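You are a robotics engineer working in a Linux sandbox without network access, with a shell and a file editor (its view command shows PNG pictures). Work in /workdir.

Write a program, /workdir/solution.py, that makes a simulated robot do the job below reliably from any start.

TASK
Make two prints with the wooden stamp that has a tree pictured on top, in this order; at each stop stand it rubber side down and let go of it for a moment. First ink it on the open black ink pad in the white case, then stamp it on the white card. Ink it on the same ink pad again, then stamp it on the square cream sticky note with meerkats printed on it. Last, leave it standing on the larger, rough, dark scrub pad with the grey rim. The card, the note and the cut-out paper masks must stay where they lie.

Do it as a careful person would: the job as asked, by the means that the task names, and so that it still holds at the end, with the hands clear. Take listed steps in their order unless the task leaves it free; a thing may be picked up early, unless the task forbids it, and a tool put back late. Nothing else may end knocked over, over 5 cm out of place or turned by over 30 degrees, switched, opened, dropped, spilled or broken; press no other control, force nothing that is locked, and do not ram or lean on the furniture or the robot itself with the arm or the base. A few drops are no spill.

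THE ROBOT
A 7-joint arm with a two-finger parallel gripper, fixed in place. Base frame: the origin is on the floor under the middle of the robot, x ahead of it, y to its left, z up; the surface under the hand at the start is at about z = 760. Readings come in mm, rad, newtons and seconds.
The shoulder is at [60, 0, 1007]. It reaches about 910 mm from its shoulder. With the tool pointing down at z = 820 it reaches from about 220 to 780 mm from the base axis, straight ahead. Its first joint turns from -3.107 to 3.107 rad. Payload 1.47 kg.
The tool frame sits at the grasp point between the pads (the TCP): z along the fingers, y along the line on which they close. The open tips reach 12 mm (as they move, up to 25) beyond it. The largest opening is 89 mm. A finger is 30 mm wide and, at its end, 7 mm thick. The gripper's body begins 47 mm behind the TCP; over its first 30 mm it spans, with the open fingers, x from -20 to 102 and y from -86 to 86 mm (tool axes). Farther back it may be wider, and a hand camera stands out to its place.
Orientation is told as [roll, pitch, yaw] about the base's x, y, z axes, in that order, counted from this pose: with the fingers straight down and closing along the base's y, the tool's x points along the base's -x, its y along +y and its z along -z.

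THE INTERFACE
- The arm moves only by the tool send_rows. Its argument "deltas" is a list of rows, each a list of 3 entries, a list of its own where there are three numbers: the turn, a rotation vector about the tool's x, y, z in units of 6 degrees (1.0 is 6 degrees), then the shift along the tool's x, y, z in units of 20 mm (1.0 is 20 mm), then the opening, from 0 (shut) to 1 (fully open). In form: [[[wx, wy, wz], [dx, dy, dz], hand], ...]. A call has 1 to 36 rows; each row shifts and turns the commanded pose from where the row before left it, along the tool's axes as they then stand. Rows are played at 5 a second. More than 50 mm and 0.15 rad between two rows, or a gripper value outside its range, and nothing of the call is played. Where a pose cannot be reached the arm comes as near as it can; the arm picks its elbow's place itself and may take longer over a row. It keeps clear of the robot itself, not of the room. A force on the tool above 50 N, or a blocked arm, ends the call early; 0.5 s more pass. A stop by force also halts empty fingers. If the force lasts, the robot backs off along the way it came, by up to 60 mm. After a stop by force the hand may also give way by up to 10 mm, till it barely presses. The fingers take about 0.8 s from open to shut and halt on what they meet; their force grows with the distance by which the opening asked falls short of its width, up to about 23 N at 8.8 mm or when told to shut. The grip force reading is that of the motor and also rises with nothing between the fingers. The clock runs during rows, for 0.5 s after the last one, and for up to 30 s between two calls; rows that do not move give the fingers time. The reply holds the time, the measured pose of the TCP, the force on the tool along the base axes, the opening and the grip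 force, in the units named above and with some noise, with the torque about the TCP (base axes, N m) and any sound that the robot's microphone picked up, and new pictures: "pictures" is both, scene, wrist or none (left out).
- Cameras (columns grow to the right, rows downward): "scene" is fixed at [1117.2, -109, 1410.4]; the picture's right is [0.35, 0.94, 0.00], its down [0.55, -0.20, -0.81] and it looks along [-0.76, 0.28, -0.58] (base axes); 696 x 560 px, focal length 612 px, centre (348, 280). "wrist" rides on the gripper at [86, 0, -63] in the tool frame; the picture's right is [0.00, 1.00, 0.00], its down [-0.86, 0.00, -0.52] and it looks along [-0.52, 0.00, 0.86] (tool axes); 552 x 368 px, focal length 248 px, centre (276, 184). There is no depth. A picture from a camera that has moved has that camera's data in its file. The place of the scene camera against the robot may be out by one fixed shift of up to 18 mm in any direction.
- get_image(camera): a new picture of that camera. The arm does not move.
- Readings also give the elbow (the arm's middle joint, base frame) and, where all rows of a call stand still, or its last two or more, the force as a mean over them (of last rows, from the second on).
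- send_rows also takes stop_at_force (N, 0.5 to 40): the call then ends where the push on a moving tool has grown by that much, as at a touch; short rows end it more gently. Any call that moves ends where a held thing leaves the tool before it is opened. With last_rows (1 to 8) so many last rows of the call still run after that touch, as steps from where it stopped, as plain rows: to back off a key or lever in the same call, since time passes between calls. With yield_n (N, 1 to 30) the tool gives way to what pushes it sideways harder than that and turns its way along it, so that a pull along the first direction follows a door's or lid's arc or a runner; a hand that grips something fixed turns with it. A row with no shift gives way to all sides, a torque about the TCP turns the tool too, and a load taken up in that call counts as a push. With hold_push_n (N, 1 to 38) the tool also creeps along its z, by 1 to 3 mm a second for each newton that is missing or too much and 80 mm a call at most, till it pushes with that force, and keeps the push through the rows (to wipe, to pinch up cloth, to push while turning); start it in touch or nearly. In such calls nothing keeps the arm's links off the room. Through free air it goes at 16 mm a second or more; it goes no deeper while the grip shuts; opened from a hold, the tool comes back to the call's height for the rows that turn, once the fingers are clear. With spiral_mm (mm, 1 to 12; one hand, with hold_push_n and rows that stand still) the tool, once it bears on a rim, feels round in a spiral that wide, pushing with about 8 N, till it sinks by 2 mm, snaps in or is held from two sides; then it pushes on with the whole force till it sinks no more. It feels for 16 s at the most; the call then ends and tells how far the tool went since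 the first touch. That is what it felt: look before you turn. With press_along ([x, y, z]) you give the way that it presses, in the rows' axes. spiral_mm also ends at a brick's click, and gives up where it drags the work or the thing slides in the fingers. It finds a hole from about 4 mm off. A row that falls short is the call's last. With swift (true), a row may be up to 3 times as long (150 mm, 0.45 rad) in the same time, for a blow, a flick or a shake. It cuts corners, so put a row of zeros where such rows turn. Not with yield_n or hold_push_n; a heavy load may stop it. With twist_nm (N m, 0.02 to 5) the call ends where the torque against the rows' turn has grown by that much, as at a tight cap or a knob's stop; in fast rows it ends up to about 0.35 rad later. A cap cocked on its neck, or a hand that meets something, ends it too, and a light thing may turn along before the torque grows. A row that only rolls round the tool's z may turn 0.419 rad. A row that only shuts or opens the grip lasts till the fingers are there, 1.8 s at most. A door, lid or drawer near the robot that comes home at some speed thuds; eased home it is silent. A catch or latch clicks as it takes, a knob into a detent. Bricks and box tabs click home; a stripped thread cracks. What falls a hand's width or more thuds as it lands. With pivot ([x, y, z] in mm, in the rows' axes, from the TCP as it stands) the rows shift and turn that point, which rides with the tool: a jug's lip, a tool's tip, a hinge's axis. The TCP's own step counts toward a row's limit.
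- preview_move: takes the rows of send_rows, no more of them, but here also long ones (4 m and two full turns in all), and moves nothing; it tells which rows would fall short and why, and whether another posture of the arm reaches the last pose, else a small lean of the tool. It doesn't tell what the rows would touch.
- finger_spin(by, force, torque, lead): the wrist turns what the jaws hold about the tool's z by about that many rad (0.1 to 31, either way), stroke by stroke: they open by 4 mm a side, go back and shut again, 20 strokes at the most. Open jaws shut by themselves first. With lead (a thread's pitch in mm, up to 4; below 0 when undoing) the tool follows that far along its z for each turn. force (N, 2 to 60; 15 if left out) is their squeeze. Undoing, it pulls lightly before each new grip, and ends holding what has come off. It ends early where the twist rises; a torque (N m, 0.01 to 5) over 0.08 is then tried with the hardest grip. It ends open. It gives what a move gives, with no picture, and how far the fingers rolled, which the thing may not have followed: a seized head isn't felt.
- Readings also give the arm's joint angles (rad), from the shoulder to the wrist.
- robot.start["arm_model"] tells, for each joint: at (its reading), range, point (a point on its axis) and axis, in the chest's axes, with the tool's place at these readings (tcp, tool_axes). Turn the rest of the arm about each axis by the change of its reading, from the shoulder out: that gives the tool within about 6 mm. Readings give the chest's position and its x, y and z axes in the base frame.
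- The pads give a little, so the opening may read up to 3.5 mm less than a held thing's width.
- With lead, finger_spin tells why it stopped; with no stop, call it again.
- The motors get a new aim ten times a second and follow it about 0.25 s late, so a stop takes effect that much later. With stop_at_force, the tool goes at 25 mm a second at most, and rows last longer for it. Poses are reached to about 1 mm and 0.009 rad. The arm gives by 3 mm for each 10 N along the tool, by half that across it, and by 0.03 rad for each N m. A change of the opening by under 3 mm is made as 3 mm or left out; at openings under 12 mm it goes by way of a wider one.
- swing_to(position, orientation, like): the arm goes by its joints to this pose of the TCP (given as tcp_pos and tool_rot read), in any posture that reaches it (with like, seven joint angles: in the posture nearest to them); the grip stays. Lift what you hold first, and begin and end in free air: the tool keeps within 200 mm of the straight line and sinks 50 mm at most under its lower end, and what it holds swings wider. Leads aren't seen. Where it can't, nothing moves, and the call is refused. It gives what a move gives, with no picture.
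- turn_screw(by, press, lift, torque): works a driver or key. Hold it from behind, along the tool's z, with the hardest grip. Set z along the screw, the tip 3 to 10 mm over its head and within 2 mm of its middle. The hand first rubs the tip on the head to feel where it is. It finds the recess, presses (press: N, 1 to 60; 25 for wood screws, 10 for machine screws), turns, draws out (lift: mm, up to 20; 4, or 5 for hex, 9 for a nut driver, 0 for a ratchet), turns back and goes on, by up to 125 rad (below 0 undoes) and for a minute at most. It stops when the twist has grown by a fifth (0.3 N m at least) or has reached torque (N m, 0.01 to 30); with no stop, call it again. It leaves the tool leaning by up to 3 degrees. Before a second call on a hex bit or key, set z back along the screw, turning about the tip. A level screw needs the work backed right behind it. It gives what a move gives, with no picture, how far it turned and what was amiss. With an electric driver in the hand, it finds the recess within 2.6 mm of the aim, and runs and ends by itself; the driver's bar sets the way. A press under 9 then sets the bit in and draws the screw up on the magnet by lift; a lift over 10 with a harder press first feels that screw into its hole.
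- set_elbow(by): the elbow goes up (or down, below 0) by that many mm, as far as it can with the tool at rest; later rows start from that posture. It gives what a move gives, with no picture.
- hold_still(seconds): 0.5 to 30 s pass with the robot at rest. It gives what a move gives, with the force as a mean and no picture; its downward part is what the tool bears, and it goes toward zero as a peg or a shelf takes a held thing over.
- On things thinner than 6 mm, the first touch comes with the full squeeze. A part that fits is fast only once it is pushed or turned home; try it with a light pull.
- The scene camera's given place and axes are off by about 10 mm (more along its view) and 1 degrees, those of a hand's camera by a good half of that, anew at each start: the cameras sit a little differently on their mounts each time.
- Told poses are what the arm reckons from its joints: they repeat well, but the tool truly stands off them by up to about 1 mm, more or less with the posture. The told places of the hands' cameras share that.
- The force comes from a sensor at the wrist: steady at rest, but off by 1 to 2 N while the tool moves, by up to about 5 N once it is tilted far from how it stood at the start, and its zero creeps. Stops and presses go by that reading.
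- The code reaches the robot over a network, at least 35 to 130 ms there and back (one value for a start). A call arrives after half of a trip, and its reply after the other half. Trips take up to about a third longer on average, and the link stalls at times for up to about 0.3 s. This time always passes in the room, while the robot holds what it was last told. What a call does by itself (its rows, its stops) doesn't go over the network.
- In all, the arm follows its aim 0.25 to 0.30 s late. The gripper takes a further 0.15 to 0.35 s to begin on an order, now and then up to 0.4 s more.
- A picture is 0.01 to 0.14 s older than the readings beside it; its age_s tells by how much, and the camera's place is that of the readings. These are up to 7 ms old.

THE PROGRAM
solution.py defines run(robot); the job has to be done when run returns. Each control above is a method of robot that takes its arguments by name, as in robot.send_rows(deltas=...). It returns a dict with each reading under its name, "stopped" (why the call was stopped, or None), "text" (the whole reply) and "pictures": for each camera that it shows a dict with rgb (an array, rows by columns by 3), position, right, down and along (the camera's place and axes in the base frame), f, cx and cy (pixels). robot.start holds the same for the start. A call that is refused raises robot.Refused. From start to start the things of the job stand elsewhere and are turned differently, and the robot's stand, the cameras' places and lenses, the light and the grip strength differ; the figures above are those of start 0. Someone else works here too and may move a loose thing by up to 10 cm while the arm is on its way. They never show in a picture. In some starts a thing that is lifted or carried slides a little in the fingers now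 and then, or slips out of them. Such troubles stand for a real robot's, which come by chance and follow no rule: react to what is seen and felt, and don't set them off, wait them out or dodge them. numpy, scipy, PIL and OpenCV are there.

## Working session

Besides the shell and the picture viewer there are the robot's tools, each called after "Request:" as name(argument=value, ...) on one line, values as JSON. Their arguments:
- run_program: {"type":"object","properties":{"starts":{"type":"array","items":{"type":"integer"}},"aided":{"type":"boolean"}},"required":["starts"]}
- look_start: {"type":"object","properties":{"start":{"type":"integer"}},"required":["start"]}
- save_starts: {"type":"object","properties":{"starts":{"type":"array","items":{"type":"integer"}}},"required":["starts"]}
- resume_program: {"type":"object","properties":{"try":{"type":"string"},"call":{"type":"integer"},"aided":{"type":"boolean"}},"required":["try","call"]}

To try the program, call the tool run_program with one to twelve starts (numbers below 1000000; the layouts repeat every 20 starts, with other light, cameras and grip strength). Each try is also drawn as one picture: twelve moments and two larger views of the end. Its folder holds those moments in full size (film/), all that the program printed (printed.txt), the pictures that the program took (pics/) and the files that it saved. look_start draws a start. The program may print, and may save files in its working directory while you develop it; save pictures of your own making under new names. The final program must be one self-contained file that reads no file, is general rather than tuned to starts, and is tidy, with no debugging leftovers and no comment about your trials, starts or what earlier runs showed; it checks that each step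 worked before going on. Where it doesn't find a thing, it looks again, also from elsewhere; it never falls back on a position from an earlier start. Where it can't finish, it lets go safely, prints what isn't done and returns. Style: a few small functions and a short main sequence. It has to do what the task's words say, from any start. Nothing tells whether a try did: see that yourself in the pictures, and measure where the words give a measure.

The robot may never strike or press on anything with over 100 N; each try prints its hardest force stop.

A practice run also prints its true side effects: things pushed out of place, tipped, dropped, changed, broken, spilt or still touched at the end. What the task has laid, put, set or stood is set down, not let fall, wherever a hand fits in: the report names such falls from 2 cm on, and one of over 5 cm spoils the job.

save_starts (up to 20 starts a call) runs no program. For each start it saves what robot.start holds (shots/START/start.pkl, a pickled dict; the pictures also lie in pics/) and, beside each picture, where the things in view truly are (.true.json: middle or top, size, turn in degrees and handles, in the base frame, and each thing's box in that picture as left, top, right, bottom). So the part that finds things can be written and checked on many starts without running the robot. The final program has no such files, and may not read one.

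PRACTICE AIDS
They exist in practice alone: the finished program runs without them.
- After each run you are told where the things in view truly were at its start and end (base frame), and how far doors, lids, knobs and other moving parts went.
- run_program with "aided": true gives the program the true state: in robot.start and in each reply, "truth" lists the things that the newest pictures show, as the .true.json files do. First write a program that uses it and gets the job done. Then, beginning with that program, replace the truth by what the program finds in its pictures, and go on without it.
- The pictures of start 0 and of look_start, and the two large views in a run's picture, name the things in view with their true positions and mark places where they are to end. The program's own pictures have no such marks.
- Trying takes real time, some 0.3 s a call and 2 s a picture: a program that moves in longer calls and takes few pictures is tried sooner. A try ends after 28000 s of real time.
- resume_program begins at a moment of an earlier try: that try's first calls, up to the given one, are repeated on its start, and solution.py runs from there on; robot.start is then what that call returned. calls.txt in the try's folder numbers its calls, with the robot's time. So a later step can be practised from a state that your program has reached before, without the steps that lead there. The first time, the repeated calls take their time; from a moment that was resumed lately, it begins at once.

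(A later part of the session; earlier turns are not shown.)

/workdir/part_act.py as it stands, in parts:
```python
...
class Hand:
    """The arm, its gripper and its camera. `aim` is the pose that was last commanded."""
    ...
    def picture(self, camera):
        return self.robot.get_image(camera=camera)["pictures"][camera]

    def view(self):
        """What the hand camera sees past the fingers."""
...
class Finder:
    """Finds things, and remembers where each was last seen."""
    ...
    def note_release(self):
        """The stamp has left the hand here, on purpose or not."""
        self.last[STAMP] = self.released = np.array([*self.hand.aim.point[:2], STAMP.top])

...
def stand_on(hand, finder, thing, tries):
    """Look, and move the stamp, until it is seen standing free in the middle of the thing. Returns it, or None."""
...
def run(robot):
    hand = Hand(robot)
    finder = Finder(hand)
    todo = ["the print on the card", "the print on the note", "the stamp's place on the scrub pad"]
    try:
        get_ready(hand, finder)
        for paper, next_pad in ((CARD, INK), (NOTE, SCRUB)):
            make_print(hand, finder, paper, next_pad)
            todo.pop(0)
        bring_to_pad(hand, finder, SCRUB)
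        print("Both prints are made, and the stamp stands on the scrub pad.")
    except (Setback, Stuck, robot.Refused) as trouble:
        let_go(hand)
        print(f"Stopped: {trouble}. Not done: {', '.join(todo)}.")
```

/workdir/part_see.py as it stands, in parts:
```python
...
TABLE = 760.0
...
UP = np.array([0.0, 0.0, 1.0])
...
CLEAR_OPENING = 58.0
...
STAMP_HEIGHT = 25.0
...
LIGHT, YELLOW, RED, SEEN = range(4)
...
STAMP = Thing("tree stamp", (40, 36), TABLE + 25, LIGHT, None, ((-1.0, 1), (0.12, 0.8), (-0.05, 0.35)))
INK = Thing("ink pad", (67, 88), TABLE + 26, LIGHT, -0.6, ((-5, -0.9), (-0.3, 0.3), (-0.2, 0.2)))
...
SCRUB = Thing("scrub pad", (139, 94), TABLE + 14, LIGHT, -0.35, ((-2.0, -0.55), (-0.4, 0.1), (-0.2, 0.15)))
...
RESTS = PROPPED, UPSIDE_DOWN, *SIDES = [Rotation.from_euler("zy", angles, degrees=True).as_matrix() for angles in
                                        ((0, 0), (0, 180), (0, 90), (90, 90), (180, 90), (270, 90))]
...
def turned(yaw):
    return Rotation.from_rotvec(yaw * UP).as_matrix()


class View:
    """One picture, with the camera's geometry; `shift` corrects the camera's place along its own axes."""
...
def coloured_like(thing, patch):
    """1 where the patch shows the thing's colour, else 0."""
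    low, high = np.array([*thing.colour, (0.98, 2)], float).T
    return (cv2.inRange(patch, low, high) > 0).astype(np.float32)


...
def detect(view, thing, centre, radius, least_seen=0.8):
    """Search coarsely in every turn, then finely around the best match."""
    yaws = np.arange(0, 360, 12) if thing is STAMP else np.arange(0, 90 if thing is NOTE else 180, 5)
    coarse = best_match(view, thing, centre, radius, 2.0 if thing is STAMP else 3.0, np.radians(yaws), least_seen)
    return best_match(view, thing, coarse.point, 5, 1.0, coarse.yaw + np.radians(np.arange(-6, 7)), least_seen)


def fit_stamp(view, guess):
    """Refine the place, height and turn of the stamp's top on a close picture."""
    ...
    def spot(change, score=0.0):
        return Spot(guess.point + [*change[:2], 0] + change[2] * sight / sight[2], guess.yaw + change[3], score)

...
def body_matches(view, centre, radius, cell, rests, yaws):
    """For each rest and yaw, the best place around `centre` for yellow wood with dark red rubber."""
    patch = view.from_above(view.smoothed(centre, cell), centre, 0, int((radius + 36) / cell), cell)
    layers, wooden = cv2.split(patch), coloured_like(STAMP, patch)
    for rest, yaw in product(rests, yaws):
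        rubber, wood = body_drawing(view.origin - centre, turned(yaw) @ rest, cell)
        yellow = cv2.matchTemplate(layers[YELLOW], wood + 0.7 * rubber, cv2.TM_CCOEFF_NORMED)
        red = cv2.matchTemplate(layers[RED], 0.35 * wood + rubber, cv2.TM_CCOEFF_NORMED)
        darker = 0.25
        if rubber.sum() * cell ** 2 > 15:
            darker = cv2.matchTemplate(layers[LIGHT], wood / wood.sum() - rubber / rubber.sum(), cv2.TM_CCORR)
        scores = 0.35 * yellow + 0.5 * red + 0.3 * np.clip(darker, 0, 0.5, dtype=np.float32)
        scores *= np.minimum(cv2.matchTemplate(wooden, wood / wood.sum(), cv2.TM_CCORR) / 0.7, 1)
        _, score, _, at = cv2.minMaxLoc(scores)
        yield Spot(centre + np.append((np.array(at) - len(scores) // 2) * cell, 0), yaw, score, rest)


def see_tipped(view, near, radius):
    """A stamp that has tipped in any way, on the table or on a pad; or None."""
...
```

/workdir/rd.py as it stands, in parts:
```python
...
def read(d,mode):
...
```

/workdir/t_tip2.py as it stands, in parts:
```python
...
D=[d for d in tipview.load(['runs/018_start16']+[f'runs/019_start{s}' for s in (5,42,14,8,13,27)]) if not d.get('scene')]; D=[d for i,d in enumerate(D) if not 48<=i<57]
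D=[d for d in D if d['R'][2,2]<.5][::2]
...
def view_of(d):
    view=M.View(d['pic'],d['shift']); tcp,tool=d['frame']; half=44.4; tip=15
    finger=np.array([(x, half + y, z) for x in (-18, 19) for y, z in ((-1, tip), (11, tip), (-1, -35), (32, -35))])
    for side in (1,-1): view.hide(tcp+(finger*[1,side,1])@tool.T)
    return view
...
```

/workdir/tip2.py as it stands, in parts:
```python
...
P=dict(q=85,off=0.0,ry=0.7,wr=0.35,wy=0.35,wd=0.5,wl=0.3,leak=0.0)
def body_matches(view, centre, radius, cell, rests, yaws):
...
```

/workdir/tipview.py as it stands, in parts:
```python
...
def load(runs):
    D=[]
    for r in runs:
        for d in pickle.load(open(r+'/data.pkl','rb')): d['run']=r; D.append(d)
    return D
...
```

```bash
cd /workdir && cat tip2.py t_tip2.py t_tip3.py t_tipfp2.py part_res.py part_dev.py part_drop.py; ls
```

```text
import part_see as S
from part_see import *
P=dict(q=85,off=0.0,ry=0.7,wr=0.35,wy=0.35,wd=0.5,wl=0.3,leak=0.0)
def body_matches(view, centre, radius, cell, rests, yaws):
    patch = view.from_above(view.smoothed(centre, cell), centre, 0, int((radius + 36) / cell), cell)
    layers, wooden = list(cv2.split(patch)), coloured_like(STAMP, patch)
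    if P['q']:
        for k,f in ((YELLOW,1),(RED,.5)):
            lv=np.float32(np.percentile(view.layers[::4,::4,k],P['q'])-P['off']*f)
            layers[k]=np.maximum(layers[k],lv+np.float32(P['leak'])*(layers[k]-lv))
    for rest, yaw in product(rests, yaws):
        rubber, wood = body_drawing(view.origin - centre, turned(yaw) @ rest, cell)
        yellow = cv2.matchTemplate(layers[YELLOW], wood + P['ry'] * rubber, cv2.TM_CCOEFF_NORMED)
        red = cv2.matchTemplate(layers[RED], P['wr'] * wood + rubber, cv2.TM_CCOEFF_NORMED)
        darker = 0.25
        if rubber.sum() * cell ** 2 > 15:
            darker = cv2.matchTemplate(layers[LIGHT], wood / wood.sum() - rubber / rubber.sum(), cv2.TM_CCORR)
        scores = P['wy'] * yellow + P['wd'] * red + P['wl'] * np.clip(darker, 0, 0.5, dtype=np.float32)
        scores *= np.minimum(cv2.matchTemplate(wooden, wood / wood.sum(), cv2.TM_CCORR) / 0.7, 1)
        _, score, _, at = cv2.minMaxLoc(scores)
        yield Spot(centre + np.append((np.array(at) - len(scores) // 2) * cell, 0), yaw, score, rest)
def see_lying(view, near, radius):
    best = lambda spots: max(spots, key=lambda spot: spot.score)
    rough = best(body_matches(view, np.array([*near[:2], STAMP.top]), radius, 2.0, RESTS, np.radians(range(0, 360, 15))))
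    yaws = rough.yaw + np.radians([quarter + trim for quarter in range(0, 360, 90) for trim in range(-10, 11, 5)])
    sight, spots = rough.point - view.origin, []
    for ground, rest in product((TABLE + 1, SCRUB.top, INK.top), RESTS):
        rise = ground + abs(rest[2]) @ [*STAMP.size, STAMP_HEIGHT] / 2 - rough.point[2]
        spots += body_matches(view, rough.point + rise * sight / sight[2], 14, 1.0, [rest], yaws)
    stamp = best(spots)
    if stamp.rest is PROPPED and detect(view, STAMP, stamp.point + 10 * UP, 20).score < 0.8: return stamp._replace(score=0.0)
    return stamp
import sys,time,pickle,glob,numpy as np,tipview,ds,cv2
from multiprocessing import Pool
from tl import load
import tip2 as M
cv2.setNumThreads(1)
np.set_printoptions(precision=2,suppress=True,linewidth=200)
D=[d for d in tipview.load(['runs/018_start16']+[f'runs/019_start{s}' for s in (5,42,14,8,13,27)]) if not d.get('scene')]; D=[d for i,d in enumerate(D) if not 48<=i<57]
D=[d for d in D if d['R'][2,2]<.5][::2]
N=pickle.load(open('v/new_tipped.pkl','rb'))
hard=[d for d in N if tuple(d['truth']['centre'][:2])==(475.,475.)]
hard+=pickle.load(open('v/hard2.pkl','rb'))[:10]
D+=N[::2]+pickle.load(open('v/leaning.pkl','rb'))[4::3]+hard
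F=[]
for s in [s for s in ds.shots('runs/025_start1000') if 205<s['n']<300 and s['reply']['tcp_pos'][1]<60 and s['reply']['tcp_pos'][0]>600][:4]:
    tcp=np.array(s['reply']['tcp_pos']); tool=M.Rotation.from_euler('xyz',s['reply']['tool_rot']).as_matrix()@M.FINGERS_DOWN
    for c in ((825,25),(825,-125)): F.append(dict(pic=load(s['file']),shift=s['shift'],frame=(tcp,tool),near=np.array([*c,785.]),fp=1))
for s in ds.shots('runs/021_start21'):
    tcp=np.array(s['reply']['tcp_pos'])
    if tcp[1]<30 and s['reply']['gripper_width']>80 and s['n']>600 and len(F)<15:
        tool=M.Rotation.from_euler('xyz',s['reply']['tool_rot']).as_matrix()@M.FINGERS_DOWN
        for c in ((875,30),(875,-125),(875,-250)):
            if abs(c[1]-tcp[1])<160: F.append(dict(pic=load(s['file']),shift=s['shift'],frame=(tcp,tool),near=np.array([*c,785.]),fp=1))
D+=F
def view_of(d):
    view=M.View(d['pic'],d['shift']); tcp,tool=d['frame']; half=44.4; tip=15
    finger=np.array([(x, half + y, z) for x in (-18, 19) for y, z in ((-1, tip), (11, tip), (-1, -35), (32, -35))])
    for side in (1,-1): view.hide(tcp+(finger*[1,side,1])@tool.T)
    return view
def one(a):
    i,P=a; d=D[i]; M.P.update(P)
    l=M.see_lying(view_of(d),d['near'],70 if d.get('fp') else 110)
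    if d.get('fp'): return i,l.score*(l.rest is not M.UPRIGHT),0,0,0,0,1
    ax=M.turned(l.yaw)@l.rest; e=l.point-d['truth']['centre']
    up=np.degrees(np.arccos(np.clip(ax[:,2]@d['R'][:,2],-1,1))) if 'R' in d else abs(np.degrees(np.arccos(np.clip(ax[2,2],-1,1)))-d['truth']['tilt'])
    return i,l.score,*e,up,0
if __name__=='__main__':
  with Pool() as pool:
    for P in [eval('dict(%s)'%a) for a in sys.argv[1:]]:
        t=time.time(); r=np.array(pool.map(one,[(i,dict(M.P,**P)) for i in range(len(D))])); tp=r[r[:,6]==0]
        lat=np.hypot(tp[:,2],tp[:,3]); ok=lat<15; good=ok&(tp[:,5]<36)
        print(P,'n',len(tp),'good',good.sum(),'bad',tp[~good,0].astype(int).tolist(),'low',np.sort(tp[good,1])[:8],'med',np.median(tp[:,1]).round(2),'lat95/max',np.percentile(lat[ok],[95,100]),'hi/lo',(tp[ok,4]>8).sum(),(tp[ok,4]<-8).sum(),'\n   hard',tp[-len(hard):,1],'FP',np.sort(r[r[:,6]==1,1])[::-1][:6],round(time.time()-t),flush=True)
from t_tip2 import *
T=[]
for i in map(int,sys.argv[2:]):
    d=D[i]; r=one((i,eval('dict(%s)'%sys.argv[1]))); print(np.array(r),d['truth']['centre'],d['truth']['tilt'],d['run'])
    v=view_of(d); u=v.project(np.array(d['truth']['centre']))
    a=cv2.getRectSubPix(np.ascontiguousarray(np.asarray(d['pic']['rgb'])[...,::-1]),(100,100),tuple(map(float,u)))
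    T.append(cv2.resize(a,None,fx=1.5,fy=1.5,interpolation=cv2.INTER_CUBIC))
cv2.imwrite('v/b.png',np.hstack(T))
import sys,glob,numpy as np,ds,cv2
from tl import load
from multiprocessing import Pool
import tip2 as M
cv2.setNumThreads(1)
SH=[]
for r in sorted(glob.glob('runs/017_*'))+sorted(glob.glob('runs/021_*')):
    sh=[s for s in ds.shots(r) if s['reply']['gripper_width']>80 and s['reply']['tcp_pos'][2]>860 and s['reply']['tcp_pos'][1]>60]
    SH+=sh[::3] if len(sh)<40 else sh[::9]
def one(a):
    i,P=a; M.P.update(P)
    s=SH[i]; v=M.View(load(s['file']),s['shift']); tcp=np.array(s['reply']['tcp_pos'])
    tool=M.Rotation.from_euler('xyz',s['reply']['tool_rot']).as_matrix()@M.FINGERS_DOWN
    finger=np.array([(x, 44.4 + y, z) for x in (-18, 19) for y, z in ((-1, 15), (11, 15), (-1, -35), (32, -35))])
    for side in (1,-1): v.hide(tcp+(finger*[1,side,1])@tool.T)
    t=s['truth'].get('wooden tree stamp')
    if t: 
        box=np.array([(x,y,z) for x in(-30,30) for y in(-30,30) for z in(-20,20)])+t['centre']
        if ((box-v.origin)@v.axes[2]).min()>20: v.hide(box)
    l=M.see_lying(v,tcp+30*tool[:,0],170)
    return i,l.score*(l.rest is not M.UPRIGHT),*l.point
if __name__=='__main__':
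  with Pool() as p:
    for P in [eval('dict(%s)'%a) for a in sys.argv[1:]]:
        o=np.array(p.map(one,[(i,dict(M.P,**P)) for i in range(len(SH))])); o=o[np.argsort(-o[:,1])]
        print(P,len(o),np.percentile(o[:,1],[50,90,100]).round(2))
        for x in o[:5]: print('  ',SH[int(x[0])]['file'],x[1].round(2),x[2:5].round(),flush=True)

def run(robot):
    hand = Hand(robot); hand.opening = CLEAR_OPENING
    hand.shift = np.array((3.5, 1.8, 0.5) if hand.aim.point[0] > 695 else (1.5, 0.5, 1.8))
    robot.start.setdefault('pictures', {})['scene'] = hand.picture('scene')
    finder = Finder(hand); finder.note_release()
    print(stand_on(hand, finder, INK, 5))


import pickle as _pk, traceback as _tb, time as _tm
_L = []
class _R:
    def __init__(s, r): s._r = r; s.start = r.start; s.Refused = r.Refused; s.n = 0
    def __getattr__(s, name):
        f = getattr(s._r, name)
        def g(**k):
            try: o = f(**k)
            except s._r.Refused as e:
                _L.append(('refused', s.n, name, str(e))); raise
            s.n += 1
            _L.append(('call', s.n, name, k, {a: b for a, b in o.items() if a not in ('pictures',)}))
            return o
        return g
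def _wrap(name):
    f = globals()[name]
    def g(*a, **k):
        o = f(*a, **k)
        _L.append(('fn', name, [x.name if isinstance(x, Thing) else tuple(x) if isinstance(x, tuple) else x for x in a if isinstance(x, (tuple, np.ndarray, int, float))], tuple(o) if isinstance(o, tuple) and not any(isinstance(x, tuple) for x in o) else repr(o)))
        return o
    globals()[name] = g
for _n in ('see_tipped', 'plan_roll', 'detect', 'fit_stamp', 'camera_shift', 'plan_grip', 'carry', 'stands_on', 'print_shows'):
    if _n in globals(): _wrap(_n)
_play = Hand.play
def _p(self, *a, **k):
    o = _play(self, *a, **k); _L.append(('aim', tuple(self.aim), tuple(self.pose()))); return o
Hand.play = _p
_run = run
def run(robot):
    _L.clear(); _L.append(('start', {a: b for a, b in robot.start.items() if a != 'pictures'}))
    try: _run(_R(robot))
    finally: _pk.dump(_L, open('log.pkl', 'wb'))

_carry0 = carry
_drops = {'n': 0}
def carry(hand, thing, goal, held):
    rng = _drops.setdefault('rng', np.random.default_rng(int(abs(hand.robot.start['tcp_pos'][0]) * 10)))
    if thing in PAPERS and _drops['n'] < (2 if thing is CARD else 4):
        _drops['n'] += 1
        a = polar(hand.aim.point)[1] + np.pi + rng.uniform(-1.7, 1.7)
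        edge = moved(hand.aim, ahead(a) * rng.uniform(42, 62) + 3 * UP); end = moved(edge, 50 * ahead(a))
        rows = hand.rows([edge], 25); hand.aim = edge; hand.opening = CLEAR_OPENING
        hand.play(rows + hand.still(2), edge)
        hand.play(hand.still(3), edge)
        t = [t for t in hand.reply.get('truth', []) if t['name'] == 'wooden tree stamp']
        print('DROP', t and (t[0]['centre'], t[0]['tilt']))
        raise Setback('dropped')
    return _carry0(hand, thing, goal, held)
cardpics.py
ds.py
exp_head.py
expo.py
fitstats.py
kin.py
lib0.py
mkds.py
mkds2.py
mont.py
part_act.py
part_act_015.py
part_act_017.py
part_act_v1.py
part_dev.py
part_drop.py
part_exp.py
part_res.py
part_see.py
part_see_017.py
part_see_6dof.py
part_see_v1.py
pics
rd.py
runs
shots
show.py
slips.py
sm.py
solution.py
start0
t_card.py
t_fit.py
t_fp.py
t_lean.py
t_lean2.py
t_scene.py
t_tip.py
t_tip2.py
t_tip3.py
t_tipfp.py
t_tipfp2.py
tip.py
tip2.py
tipview.py
tl.py
tmap.py
trk.py
v
```

```bash
cd /workdir && nproc && time python t_tip3.py q=85,leak=0.15 139 140 141 142 152 && python t_tip3.py q=0 139 140 141 142 152
```

```text
2
[139.     0.76   5.18  -2.28  22.    56.     0.  ] [727.0, 350.0, 784.0] 34 runs/022_start21
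[140.     0.77   8.51   2.93  22.    56.     0.  ] [727.0, 350.0, 784.0] 34 runs/022_start21
[141.     0.78   8.8    3.51  25.    63.     0.  ] [725.0, 350.0, 781.0] 27 runs/022_start21
[142.     0.78   7.87   1.56  25.    63.     0.  ] [725.0, 350.0, 781.0] 27 runs/022_start21
[152.     0.    -5.85   1.2   -8.5   90.     0.  ] [466.0, 432.0, 782.0] 90 runs/025_start1000
[139.     0.84   2.35   0.99   2.5   34.     0.  ] [727.0, 350.0, 784.0] 34 runs/022_start21
[140.     0.85   8.7    2.74  22.    56.     0.  ] [727.0, 350.0, 784.0] 34 runs/022_start21
[141.     0.86   1.4    1.82  -7.5   27.     0.  ] [725.0, 350.0, 781.0] 27 runs/022_start21
[142.     0.85   1.16   1.36  -7.5   27.     0.  ] [725.0, 350.0, 781.0] 27 runs/022_start21
[152.     0.    -5.85   1.28  -8.5   90.     0.  ] [466.0, 432.0, 782.0] 90 runs/025_start1000
real	0m6.400s
user	0m6.215s
sys	0m0.287s
```

```bash
cd /workdir && time python t_tipfp2.py "q=85,leak=0.15" "q=0"
```

```text
{'q': 85, 'leak': 0.15} 157 [0.37 0.58 0.66]
   runs/021_start22/pics/003_wrist.png 0.66 [523. 483. 806.]
   runs/017_start6/pics/109_wrist.png 0.65 [471. 295. 804.]
   runs/017_start6/pics/278_wrist.png 0.64 [433. 262. 804.]
   runs/021_start21/pics/206_wrist.png 0.64 [865.  41. 779.]
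   runs/017_start42/pics/525_wrist.png 0.63 [502. 421. 779.]
{'q': 0} 157 [0.  0.6 0.7]
   runs/017_start6/pics/109_wrist.png 0.7 [472. 293. 804.]
   runs/017_start6/pics/061_wrist.png 0.69 [471. 280. 792.]
   runs/021_start22/pics/003_wrist.png 0.67 [523. 483. 806.]
   runs/021_start21/pics/206_wrist.png 0.66 [864.  42. 779.]
   runs/017_start6/pics/278_wrist.png 0.65 [433. 264. 804.]
real	3m14.523s
user	6m18.171s
sys	0m1.232s
```

```bash
cd /workdir && python - <<'E'
s=open('tip2.py').read()
s=s.replace("P=dict(q=85,","P=dict(mode=0,q=85,")
s=s.replace("""    stamp = best(spots)
    if stamp.rest""","""    stamp = best(spots)
    if P['mode']:
        prop = best(s for s in spots if s.rest is PROPPED)
        tree = detect(view, STAMP, prop.point + 10 * UP, 20).score
        if tree > 0.8: return prop._replace(score=max(prop.score, stamp.score))
        if P['mode'] == 1: return best(s for s in spots if s.rest is not PROPPED)
    if stamp.rest""")
open('tip2.py','w').write(s)
E
python t_tip2.py "q=85,leak=0.15,mode=1" "q=85,leak=0.15,mode=2" "q=75,leak=0.15,mode=2" "q=85,leak=0.3,mode=2"
```

```text
{'q': 85, 'leak': 0.15, 'mode': 1} n 160 good 147 bad [16, 20, 28, 32, 34, 47, 59, 74, 77, 109, 117, 121, 126] low [0.67 0.68 0.71 0.74 0.75 0.75 0.75 0.76] med 0.88 lat95/max [4.81 5.7 ] hi/lo 0 44 
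   hard [0.85 0.83 0.89 0.79 0.78 0.68 0.79 0.67 0.79 0.75 0.75 0.81 0.81] FP [0.75 0.7  0.7  0.69 0.68 0.68] 106
{'q': 85, 'leak': 0.15, 'mode': 2} n 160 good 146 bad [16, 20, 28, 32, 34, 47, 59, 74, 77, 109, 117, 121, 126, 152] low [0.67 0.71 0.74 0.75 0.75 0.75 0.76 0.77] med 0.88 lat95/max [4.82 5.97] hi/lo 0 45 
   hard [0.85 0.83 0.89 0.79 0.78 0.   0.79 0.67 0.79 0.75 0.75 0.81 0.81] FP [0.75 0.7  0.7  0.69 0.68 0.68] 106
{'q': 75, 'leak': 0.15, 'mode': 2} n 160 good 146 bad [16, 20, 28, 32, 34, 47, 59, 74, 77, 109, 117, 121, 126, 152] low [0.67 0.75 0.75 0.76 0.76 0.77 0.77 0.77] med 0.89 lat95/max [4.81 5.97] hi/lo 0 43 
   hard [0.85 0.83 0.88 0.78 0.78 0.   0.78 0.67 0.79 0.76 0.76 0.79 0.8 ] FP [0.77 0.72 0.72 0.71 0.7  0.69] 107
{'q': 85, 'leak': 0.3, 'mode': 2} n 160 good 145 bad [16, 20, 28, 32, 34, 47, 59, 74, 77, 109, 117, 121, 126, 149, 152] low [0.65 0.75 0.75 0.76 0.76 0.77 0.77 0.77] med 0.89 lat95/max [4.81 5.97] hi/lo 0 38 
   hard [0.84 0.82 0.85 0.77 0.77 0.   0.76 0.65 0.78 0.75 0.76 0.77 0.78] FP [0.76 0.71 0.71 0.71 0.69 0.69] 109
```

```bash
cd /workdir && cat > t_tip4.py <<'E'
from t_tip2 import *
from tip2 import *
import tip2
def f(i):
    d=D[i]; view=view_of(d); near=d['near']
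    best = lambda spots: max(spots, key=lambda spot: spot.score)
    tip2.P.update(q=85,leak=0.15)
    rough = best(body_matches(view, np.array([*near[:2], STAMP.top]), 110, 2.0, RESTS, np.radians(range(0, 360, 15))))
    yaws = rough.yaw + np.radians([quarter + trim for quarter in range(0, 360, 90) for trim in range(-10, 11, 5)])
    sight, spots = rough.point - view.origin, []
    for ground, rest in product((TABLE + 1, SCRUB.top, INK.top), RESTS):
        rise = ground + abs(rest[2]) @ [*STAMP.size, STAMP_HEIGHT] / 2 - rough.point[2]
        spots += body_matches(view, rough.point + rise * sight / sight[2], 14, 1.0, [rest], yaws)
    prop = best(s for s in spots if s.rest is PROPPED); oth=best(s for s in spots if s.rest is not PROPPED)
    t=detect(view, STAMP, prop.point + 10 * UP, 20)
    return i,d['truth']['tilt'],prop.score,oth.score,t.score,fit_stamp(view,t).score
if __name__=='__main__':
    with Pool() as p:
        for r in p.map(f,[16, 20, 28, 32, 34, 47, 59, 74, 77, 109, 117, 121, 126,152]+list(range(135,147))): print(np.array(r))
E
python t_tip4.py
```

```text
[16.   90.    0.39  0.74  0.81  0.6 ]
[20.   90.    0.62  0.91  0.82  0.63]
[28.   90.    0.62  0.89  0.8   0.64]
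[32.   90.    0.62  0.88  0.8   0.57]
[34.   90.    0.57  0.87  0.8   0.62]
[47.   90.    0.5   0.86  0.82  0.58]
[59.   90.    0.57  0.85  0.86  0.67]
[74.   90.    0.49  0.86  0.83  0.59]
[77.   90.    0.51  0.88  0.84  0.64]
[109.    90.     0.48   0.86   0.8    0.68]
[117.    90.     0.52   0.89   0.82   0.69]
[121.    90.     0.5    0.85   0.83   0.68]
[126.    90.     0.46   0.85   0.82   0.71]
[152.    90.     0.68   0.68   0.77   0.55]
[135.   178.     0.47   0.9    0.4    0.24]
[136.   178.     0.45   0.91   0.42   0.51]
[137.    90.     0.67   0.94   0.6    0.52]
[138.   180.     0.46   0.92   0.31   0.39]
[139.    34.     0.72   0.76   0.86   0.76]
[140.    34.     0.71   0.77   0.9    0.77]
[141.    27.     0.71   0.78   0.96   0.89]
[142.    27.     0.73   0.78   0.95   0.87]
[143.   157.     0.63   0.89   0.62   0.18]
[144.   157.     0.64   0.87   0.64   0.22]
[145.    33.     0.71   0.7    0.95   0.82]
[146.    33.     0.74   0.69   0.88   0.67]
```

```bash
cd /workdir && cp part_see.py part_see_025.py && cp part_act.py part_act_025.py && python - <<'E'
s=open('part_see.py').read()
s=s.replace("""    layers, wooden = cv2.split(patch), coloured_like(STAMP, patch)
    for rest, yaw""","""    layers, wooden = list(cv2.split(patch)), coloured_like(STAMP, patch)
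    for layer in (YELLOW, RED):  # Flatten the edges between backgrounds.
        level = float(np.percentile(view.layers[::4, ::4, layer], 85))
        layers[layer] = np.maximum(layers[layer], level + 0.15 * (layers[layer] - level))
    for rest, yaw""")
s=s.replace("""    stamp = best(spots)
    if stamp.rest is PROPPED and detect(view, STAMP, stamp.point + 10 * UP, 20).score < 0.8:
        return None
    return stamp if stamp.score > 0.745 else None
""","""    propped = best(spot for spot in spots if spot.rest is PROPPED)
    lying = best(spot for spot in spots if spot.rest is not PROPPED)
    if propped.score > max(0.65, lying.score - 0.1) and detect(view, STAMP, propped.point + 10 * UP, 20).score > 0.8:
        return propped
    return lying if lying.score > 0.74 else None
""")
open('part_see.py','w').write(s)
E
cat > t_tip5.py <<'E'
from t_tip2 import *
import part_see as S
def one(i):
    d=D[i]; v=S.View(d['pic'],d['shift']); v.layers=view_of(d).layers
    l=S.see_tipped(v,np.array([*d['near'][:2],785.]),70 if d.get('fp') else 170)
    if l is None: return i,0,0,0,0,0,d.get('fp',0),-1
    k=[j for j,r in enumerate(S.RESTS) if r is l.rest][0]
    if d.get('fp'): return i,l.score,0,0,0,0,1,k
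    ax=M.turned(l.yaw)@l.rest; e=l.point-d['truth']['centre']
    up=np.degrees(np.arccos(np.clip(ax[:,2]@d['R'][:,2],-1,1))) if 'R' in d else abs(np.degrees(np.arccos(np.clip(ax[2,2],-1,1)))-d['truth']['tilt'])
    return i,l.score,*e,up,0,k
if __name__=='__main__':
  with Pool() as pool:
    r=np.array(pool.map(one,range(len(D)))); tp=r[r[:,6]==0]
    lat=np.hypot(tp[:,2],tp[:,3]); seen=tp[:,1]>0; good=seen&(lat<15)&(tp[:,5]<36)
    print('n',len(tp),'good',good.sum(),'unseen',tp[~seen,0],'wrong',tp[seen&~good],'FP',r[(r[:,6]==1)&(r[:,1]>0)], 'hi/lo',(tp[good,4]>8).sum(),(tp[good,4]<-8).sum(),np.percentile(tp[good,4],[0,5,50,95,100]))
E
python t_tip5.py
```

```text
n 160 good 158 unseen [152. 154.] wrong [] FP [[166.     0.75   0.     0.     0.     0.     1.     4.  ]] hi/lo 0 38 [-16.   -14.3   -1.5    1.58   3.  ]
```

```bash
cd /workdir && sed -i 's/lying.score > 0.74 else/lying.score > 0.745 else/' part_see.py && sed -n 190,203p runs/025_start1000/calls.txt | cut -c1-200; cat runs/025_start1000/printed.txt; python - <<'E'
import pickle
L=pickle.load(open('/workdir/runs/025_start1000/log.pkl','rb'))
for e in L:
    if e[0]=='call' and 192<=e[1]<=200: print(e[1],e[2],e[4]['tcp_pos'],e[4]['gripper_width'],e[4]['stopped'])
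E
```

```text
190 277.9 s send_rows
191 279.6 s send_rows
192 282.1 s send_rows
193 283.5 s send_rows
194 283.7 s preview_move
195 286.4 s send_rows
196 288.4 s send_rows
197 289.7 s send_rows
198 291.6 s send_rows
199 293.5 s send_rows
200 293.7 s get_image
201 297.4 s send_rows
202 297.5 s get_image
203 301.6 s send_rows
On the way to the scrub pad: the arm stopped in row 11: the held thing left the tool; the commanded pose is now the measured one.
On the way to the scrub pad: the tree stamp is not to be seen.
On the way to the scrub pad: the tree stamp is not to be seen.
On the way to the scrub pad: the tree stamp is not to be seen.
On the way to the scrub pad: the tree stamp is not to be seen.
On the way to the scrub pad: the tree stamp is not to be seen.
On the way to the scrub pad: the tree stamp is not to be seen.
On the way to the scrub pad: the tree stamp is not to be seen.
On the way to the scrub pad: the tree stamp is not to be seen.
On the way to the scrub pad: the tree stamp is not to be seen.
On the way to the scrub pad: the tree stamp is not to be seen.
Stopped: the stamp could not be stood on the scrub pad. Not done: the print on the note, the stamp's place on the scrub pad.
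192 send_rows [531.8, 357.9, 793.8] 40.5 None
193 send_rows [532.1, 357.4, 835.3] 40.5 NoneTraceback (most recent call last):
  File "<stdin>", line 4, in <module>
KeyError: 'tcp_pos'
```

```bash
cd /workdir && sed -i 's/Stopped: {trouble}. Not done: /Stopped: {trouble}. Not done or not confirmed: /' part_act.py && cat > part_res.py <<'E'

def run(robot):
    hand = Hand(robot); hand.opening = CLEAR_OPENING
    hand.shift = np.array((-1.5, -2.5, 10))
    robot.start.setdefault('pictures', {})['scene'] = hand.picture('scene')
    finder = Finder(hand); finder.note_release()
    print(stand_on(hand, finder, SCRUB, 5))
E
cat part_see.py part_act.py part_res.py part_dev.py > solution.py; python -c "import solution"
```

```text
(no output)
```

Request:
resume_program(try="025_start1000", call=197)

```text
start 1000: the program ran to its end; ended at 462 s after 87 calls; force stops 0; side effects: none; picture: runs/026_start1000/film.png
truly, at the start (base frame, mm): wooden tree stamp middle [372.0, -71.0, 772.0], turned -95.0 degrees; black ink pad middle [693.0, 288.0, 777.0], turned -84.0 degrees; white stamped card middle [559.0, 505.0, 763.0], its own corners [[508.0, 569.0, 763.0], [508.0, 442.0, 763.0], [610.0, 442.0, 763.0], [610.0, 569.0, 763.0]], 100% lying open; stamped sticky note middle [538.0, 357.0, 765.0], its own corners [[500.0, 395.0, 763.0], [501.0, 319.0, 763.0], [576.0, 319.0, 768.0], [575.0, 395.0, 768.0]], 100% lying open; stamp scrub pad middle [279.0, 553.0, 767.0], turned -94.0 degrees; cream card middle [515.0, -10.0, 760.0], its own corners [[475.0, 40.0, 760.0], [481.0, -64.0, 760.0], [555.0, -61.0, 760.0], [549.0, 44.0, 760.0]], 100% lying open; curled spare mask middle [510.0, 255.0, 764.0], its own corners [[495.0, 289.0, 763.0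], [496.0, 221.0, 763.0], [534.0, 243.0, 767.0], [537.0, 254.0, 767.0]], 100% lying open; lid of the red ink pad middle [647.0, 0.0, 777.0], turned to -0.0 degrees (shut 0.0, open 170.0); curled spare mask middle [581.0, 281.0, 764.0], its own corners [[574.0, 318.0, 764.0], [558.0, 253.0, 764.0], [603.0, 264.0, 766.0], [608.0, 274.0, 766.0]], 100% lying open; red ink pad middle [650.0, 0.0, 767.0], turned -90.0 degrees; blue card middle [510.0, -150.0, 760.0], its own corners [[477.0, -95.0, 760.0], [469.0, -200.0, 760.0], [543.0, -205.0, 760.0], [551.0, -100.0, 760.0]], 100% lying open; ink pad lid middle [693.0, 288.0, 767.0], turned -84.0 degrees; lid of the blue ink pad middle [647.0, -150.0, 777.0], turned to -0.0 degrees (shut 0.0, open 170.0); blue ink pad middle [650.0, -150.0, 767.0], turned -90.0 degrees; grid paper pad middle [617.0, 429.0, 761.0], turned -90.0 degrees; flat meerkat mask middle [524.0, 469.0, 764.0], its own corners [[510.0, 503.0, 764.0], [510.0, 435.0, 763.0], [549.0, 457.0, 764.0], [551.0, 468.0, 764.0]], 100% lying open
truly, at the end (base frame, mm): wooden tree stamp middle [281.0, 552.0, 787.0], turned -133.0 degrees; black ink pad middle [693.0, 289.0, 777.0], turned -84.0 degrees; white stamped card middle [559.0, 505.0, 763.0], its own corners [[507.0, 568.0, 763.0], [509.0, 441.0, 763.0], [610.0, 442.0, 763.0], [609.0, 569.0, 763.0]], 100% lying open; stamped sticky note middle [538.0, 357.0, 763.0], its own corners [[500.0, 395.0, 763.0], [501.0, 319.0, 763.0], [576.0, 320.0, 763.0], [576.0, 396.0, 763.0]], 100% lying open; stamp scrub pad middle [279.0, 553.0, 767.0], turned -94.0 degrees; flat meerkat mask middle [524.0, 468.0, 764.0], its own corners [[509.0, 502.0, 764.0], [510.0, 434.0, 763.0], [548.0, 456.0, 764.0], [551.0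, 467.0, 764.0]], 100% lying open; curled spare mask middle [510.0, 255.0, 764.0], its own corners [[495.0, 289.0, 763.0], [497.0, 221.0, 763.0], [535.0, 243.0, 767.0], [537.0, 254.0, 767.0]], 100% lying open; grid paper pad middle [617.0, 429.0, 761.0], turned -90.0 degrees; curled spare mask middle [581.0, 281.0, 764.0], its own corners [[574.0, 318.0, 764.0], [559.0, 253.0, 764.0], [603.0, 264.0, 766.0], [608.0, 274.0, 766.0]], 100% lying open; meerkat stamp middle [692.0, 545.0, 783.0], turned -87.0 degrees
truly, parts that move: lid of the red ink pad turns from 0 (shut) to 170 (open) degrees: -0 at the start, -0 to -0 on the way, -0 at the end; lid of the blue ink pad turns from 0 (shut) to 170 (open) degrees: -0 at the start, -0 to -0 on the way, -0 at the end; lid of the green ink pad turns from 0 (shut) to 170 (open) degrees: -0 at the start, -0 to -0 on the way, -0 at the end
On the way to the scrub pad: the arm stopped in row 14: the held thing left the tool; the commanded pose is now the measured one.
On the way to the scrub pad: the arm stopped in row 9: the held thing left the tool; the commanded pose is now the measured one.
Spot(point=array([278.08452815, 553.09560159, 797.31369587]), yaw=np.float64(3.968110723521083), score=np.float32(0.97521776), rest=array([[1., 0., 0.],
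       [0., 1., 0.],
       [0., 0., 1.]]))
```

View /workdir/runs/026_start1000/film.png

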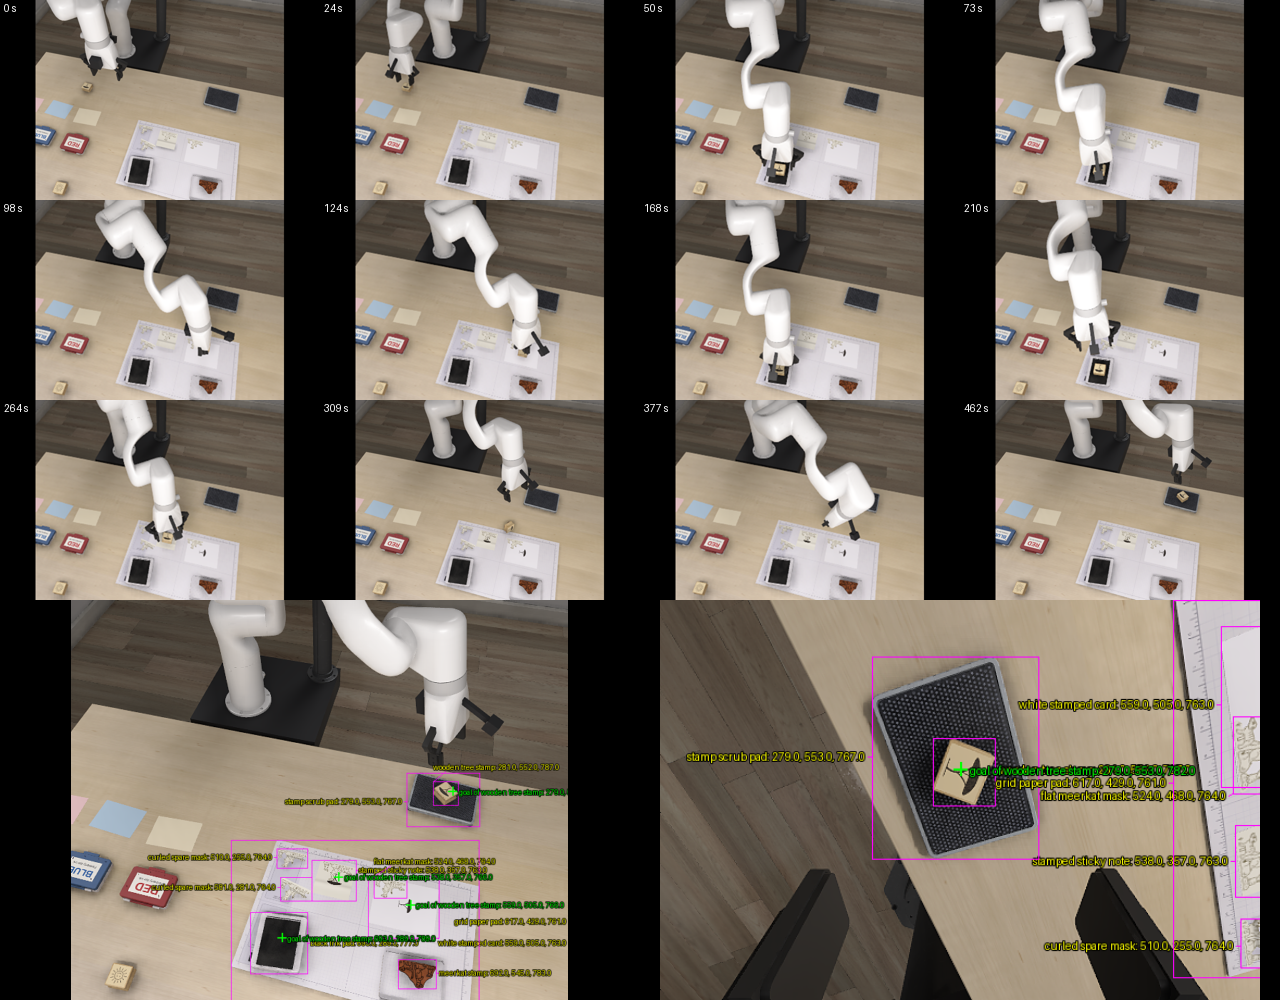

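```bash
cd /workdir && python - <<'E'
import pickle,numpy as np
np.set_printoptions(precision=2,suppress=True,linewidth=200)
L=pickle.load(open('/workdir/runs/026_start1000/log.pkl','rb'))
for e in L:
    if e[0]=='call' and e[2]=='send_rows':
        r=e[4]; print(e[1],r['time'],r['tcp_pos'],np.round(r['tool_rot'],2),r['gripper_width'],r['gripper_force'],r['ft_force'],len(e[3]['deltas']),(r['stopped'] or '')[:50], 'touch' if 'a touch' in r['text'] else '', r.get('sound',''))
    if e[0]=='fn' and e[1] in('see_tipped',): print('   ',e[1],e[3] if not isinstance(e[3],tuple) else (e[3][0],round(e[3][1],2),round(e[3][2],2),np.round(e[3][3][2])))
E
```

```text
2 294.9 [384.8, 456.8, 870.1] [ 0.    0.27 -2.25] 88.7 0.1 [0.1, 0.2, 0.2] 3   
3 296.8 [367.6, 432.5, 934.9] [ 0.    0.27 -2.19] 88.7 0.1 [-0.1, 0.2, 0.3] 6   
    see_tipped None
5 301.3 [367.6, 432.5, 934.8] [ 0.    0.27 -2.19] 88.7 0.0 [-0.2, 0.1, 0.3] 4   
    see_tipped None
7 305.9 [367.0, 432.7, 895.0] [ 0.    0.26 -2.19] 88.7 0.0 [0.1, 0.2, 0.3] 5   
    see_tipped None
10 315.6 [763.0, 27.6, 937.9] [ 0.    0.26 -3.1 ] 88.7 0.0 [-0.3, 0.1, 0.1] 23   
    see_tipped None
12 319.8 [762.9, 27.6, 937.9] [ 0.    0.26 -3.1 ] 88.7 0.1 [0.0, -0.1, 0.3] 4   
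    see_tipped None
14 324.1 [762.5, 27.4, 897.4] [ 0.    0.26 -3.1 ] 88.7 0.1 [0.0, -0.3, 0.3] 5   
    see_tipped None
16 330.6 [588.8, 428.3, 1001.2] [ 0.01  0.26 -2.46] 88.7 0.0 [0.0, -0.1, 0.2] 17   
    see_tipped None
18 334.6 [450.7, 435.2, 935.8] [ 0.01  0.26 -2.3 ] 88.7 0.1 [0.1, -0.2, 0.4] 8   
    see_tipped None
20 339.5 [450.8, 435.2, 935.8] [ 0.01  0.26 -2.3 ] 88.7 0.1 [0.3, -0.1, 0.5] 4   
    see_tipped None
22 344.4 [451.0, 435.2, 895.7] [ 0.01  0.26 -2.3 ] 88.7 0.0 [0.4, 0.3, 0.1] 5   
    see_tipped None
24 350.1 [410.2, 283.4, 1000.8] [ 0.    0.26 -2.46] 88.7 0.0 [0.0, -0.1, 0.2] 9   
    see_tipped (array([463.93, 435.1 , 781.  ]), np.float64(0.87), 0.81, array([-1.,  0.,  0.]))
26 353.9 [443.7, 413.9, 931.4] [ 0.    0.26 -2.32] 88.7 0.0 [0.4, -0.3, 0.3] 8   
    see_tipped (array([463.41, 435.01, 781.  ]), np.float64(7.16), 0.79, array([-1.,  0.,  0.]))
29 360.7 [599.5, 413.9, 1001.2] [ 0.    0.26 -2.49] 88.7 0.0 [0.0, 0.1, -0.1] 9   
31 364.9 [265.9, 529.3, 924.9] [ 0.    0.26 -1.94] 88.7 0.1 [0.0, 0.0, 0.2] 15   
33 366.6 [267.6, 526.5, 924.7] [ 0.    0.26 -1.95] 88.7 0.1 [0.4, -0.1, -0.1] 4   
36 368.9 [267.6, 526.5, 924.7] [ 0.    0.26 -1.95] 63.6 0.1 [-0.1, 0.1, 0.1] 3   
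37 371.4 [468.5, 441.1, 841.6] [ 0.   -0.35 -2.27] 63.6 0.0 [-0.3, -0.1, 0.1] 8   
38 373.8 [468.0, 440.7, 801.0] [ 0.   -0.35 -2.27] 63.6 0.1 [0.0, 0.1, 0.3] 9   
39 375.7 [468.1, 440.8, 801.5] [ 0.   -0.35 -2.27] 35.5 24.5 [-0.1, 0.2, 1.1] 3   
40 377.4 [467.7, 441.2, 848.1] [ 0.   -0.35 -2.27] 35.5 24.6 [-0.4, 0.0, -0.1] 5   
41 381.0 [373.3, 505.1, 844.1] [ 0.    0.38 -1.42] 0.0 20.7 [0.0, 0.2, 0.4] 26 stopped in row 14: the held thing left the tool; t  
42 383.1 [373.4, 505.0, 844.1] [ 0.    0.38 -1.43] 57.6 0.1 [-0.4, 0.0, 0.5] 3   
43 384.2 [373.2, 505.3, 869.7] [ 0.    0.38 -1.43] 57.6 0.2 [0.0, -0.1, 0.0] 2   
44 386.1 [373.1, 505.3, 869.7] [ 0.    0.38 -1.43] 88.7 0.1 [-0.3, 0.1, 0.2] 3   
45 388.8 [357.0, 479.6, 935.0] [ 0.    0.26 -2.13] 88.7 0.1 [0.3, 0.0, 0.1] 10   
47 391.1 [425.1, 460.4, 935.0] [ 0.    0.26 -2.24] 88.7 0.0 [-0.1, 0.1, 0.1] 6   
49 393.8 [267.5, 527.3, 923.9] [ 0.    0.26 -1.95] 88.7 0.0 [0.2, 0.0, 0.3] 8   
53 396.2 [267.6, 527.3, 923.8] [ 0.    0.26 -1.95] 57.6 0.1 [0.0, 0.0, 0.2] 3   
54 398.4 [442.0, 480.9, 831.4] [ 0.    0.26 -1.99] 57.6 0.1 [0.0, 0.2, 0.1] 7   
56 399.9 [442.2, 480.5, 819.2] [ 0.    0.26 -1.99] 57.6 0.0 [0.1, -0.1, -0.1] 2   
57 401.6 [442.0, 480.7, 793.0] [ 0.    0.26 -1.99] 57.6 0.1 [0.1, 0.1, 0.2] 4   
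58 403.4 [442.2, 480.6, 793.4] [ 0.    0.26 -1.99] 40.5 24.4 [-0.2, -0.1, 0.4] 3   
59 404.9 [442.8, 480.7, 835.1] [ 0.    0.26 -1.99] 40.5 25.1 [-0.1, 0.2, -0.1] 4   
61 407.3 [275.1, 495.0, 835.0] [ 0.    0.26 -1.64] 0.0 13.8 [0.4, -0.2, 0.3] 9 stopped in row 9: the held thing left the tool; th  
62 409.6 [274.9, 495.0, 835.3] [ 0.    0.26 -1.64] 57.6 0.0 [0.3, 0.0, 0.1] 3   
63 410.8 [274.6, 494.8, 869.6] [ 0.    0.26 -1.64] 57.6 0.1 [0.0, 0.0, 0.2] 3   
64 412.7 [274.8, 494.8, 870.0] [ 0.    0.26 -1.64] 88.4 0.0 [0.1, -0.2, 0.1] 3   
65 414.6 [262.2, 467.3, 934.4] [ 0.01  0.26 -1.98] 88.4 0.1 [0.1, 0.1, 0.1] 6   
    see_tipped (array([363.09, 545.49, 779.  ]), np.float64(6.2), 0.79, array([-0.,  1.,  0.]))
67 419.5 [348.3, 518.9, 929.0] [ 0.    0.26 -2.07] 88.4 0.1 [0.0, 0.0, 0.2] 6   
    see_tipped (array([363.89, 547.38, 779.  ]), np.float64(6.2), 0.88, array([ 0., -1.,  0.]))
69 424.3 [267.2, 526.0, 924.1] [ 0.    0.26 -1.95] 88.4 0.1 [0.2, -0.2, 0.2] 6   
71 426.1 [267.2, 526.0, 924.0] [ 0.    0.26 -1.95] 88.4 0.1 [0.1, 0.0, 0.0] 4   
74 428.3 [267.2, 526.0, 924.0] [ 0.    0.26 -1.95] 64.4 0.1 [0.0, -0.2, 0.0] 3   
75 431.8 [370.6, 546.9, 839.1] [ 0.   -0.34  3.06] 64.4 0.0 [0.0, -0.2, -0.2] 14   
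76 434.3 [370.9, 546.3, 798.7] [ 0.   -0.34  3.06] 64.4 0.1 [-0.2, 0.0, 0.2] 9   
77 436.2 [371.0, 546.3, 799.0] [ 0.   -0.34  3.06] 40.5 24.6 [-0.3, -0.2, 0.1] 3   
78 437.9 [369.8, 546.7, 848.8] [ 0.   -0.34  3.06] 40.5 24.7 [-0.3, -0.4, -0.2] 5   
79 445.6 [291.5, 542.4, 840.4] [-0.    0.96 -0.74] 40.5 25.2 [0.1, -0.3, -0.1] 35   
80 450.6 [291.2, 542.4, 803.0] [ 0.    0.96 -0.74] 40.5 25.0 [0.1, -0.5, 0.9] 24 stopped in row 22: the force on the tool changed b  
81 452.5 [291.2, 542.3, 803.0] [ 0.    0.96 -0.74] 58.5 0.0 [0.1, -0.1, 0.1] 3   
82 454.4 [291.2, 542.3, 803.0] [ 0.    0.96 -0.74] 88.4 0.1 [-0.1, -0.1, 0.2] 3   
83 456.3 [291.1, 542.5, 870.3] [ 0.    0.96 -0.74] 88.4 0.1 [0.0, -0.2, 0.3] 6   
84 460.2 [279.2, 515.2, 935.0] [ 0.    0.26 -1.97] 88.4 0.0 [0.2, -0.1, 0.4] 16   
86 462.0 [266.8, 526.7, 923.7] [ 0.01  0.26 -1.95] 88.4 0.1 [0.1, 0.1, 0.0] 4   
```

```bash
cd /workdir && cat part_see.py part_act.py part_dev.py > solution.py && python -c "import solution"
```

```text
(no output)
```

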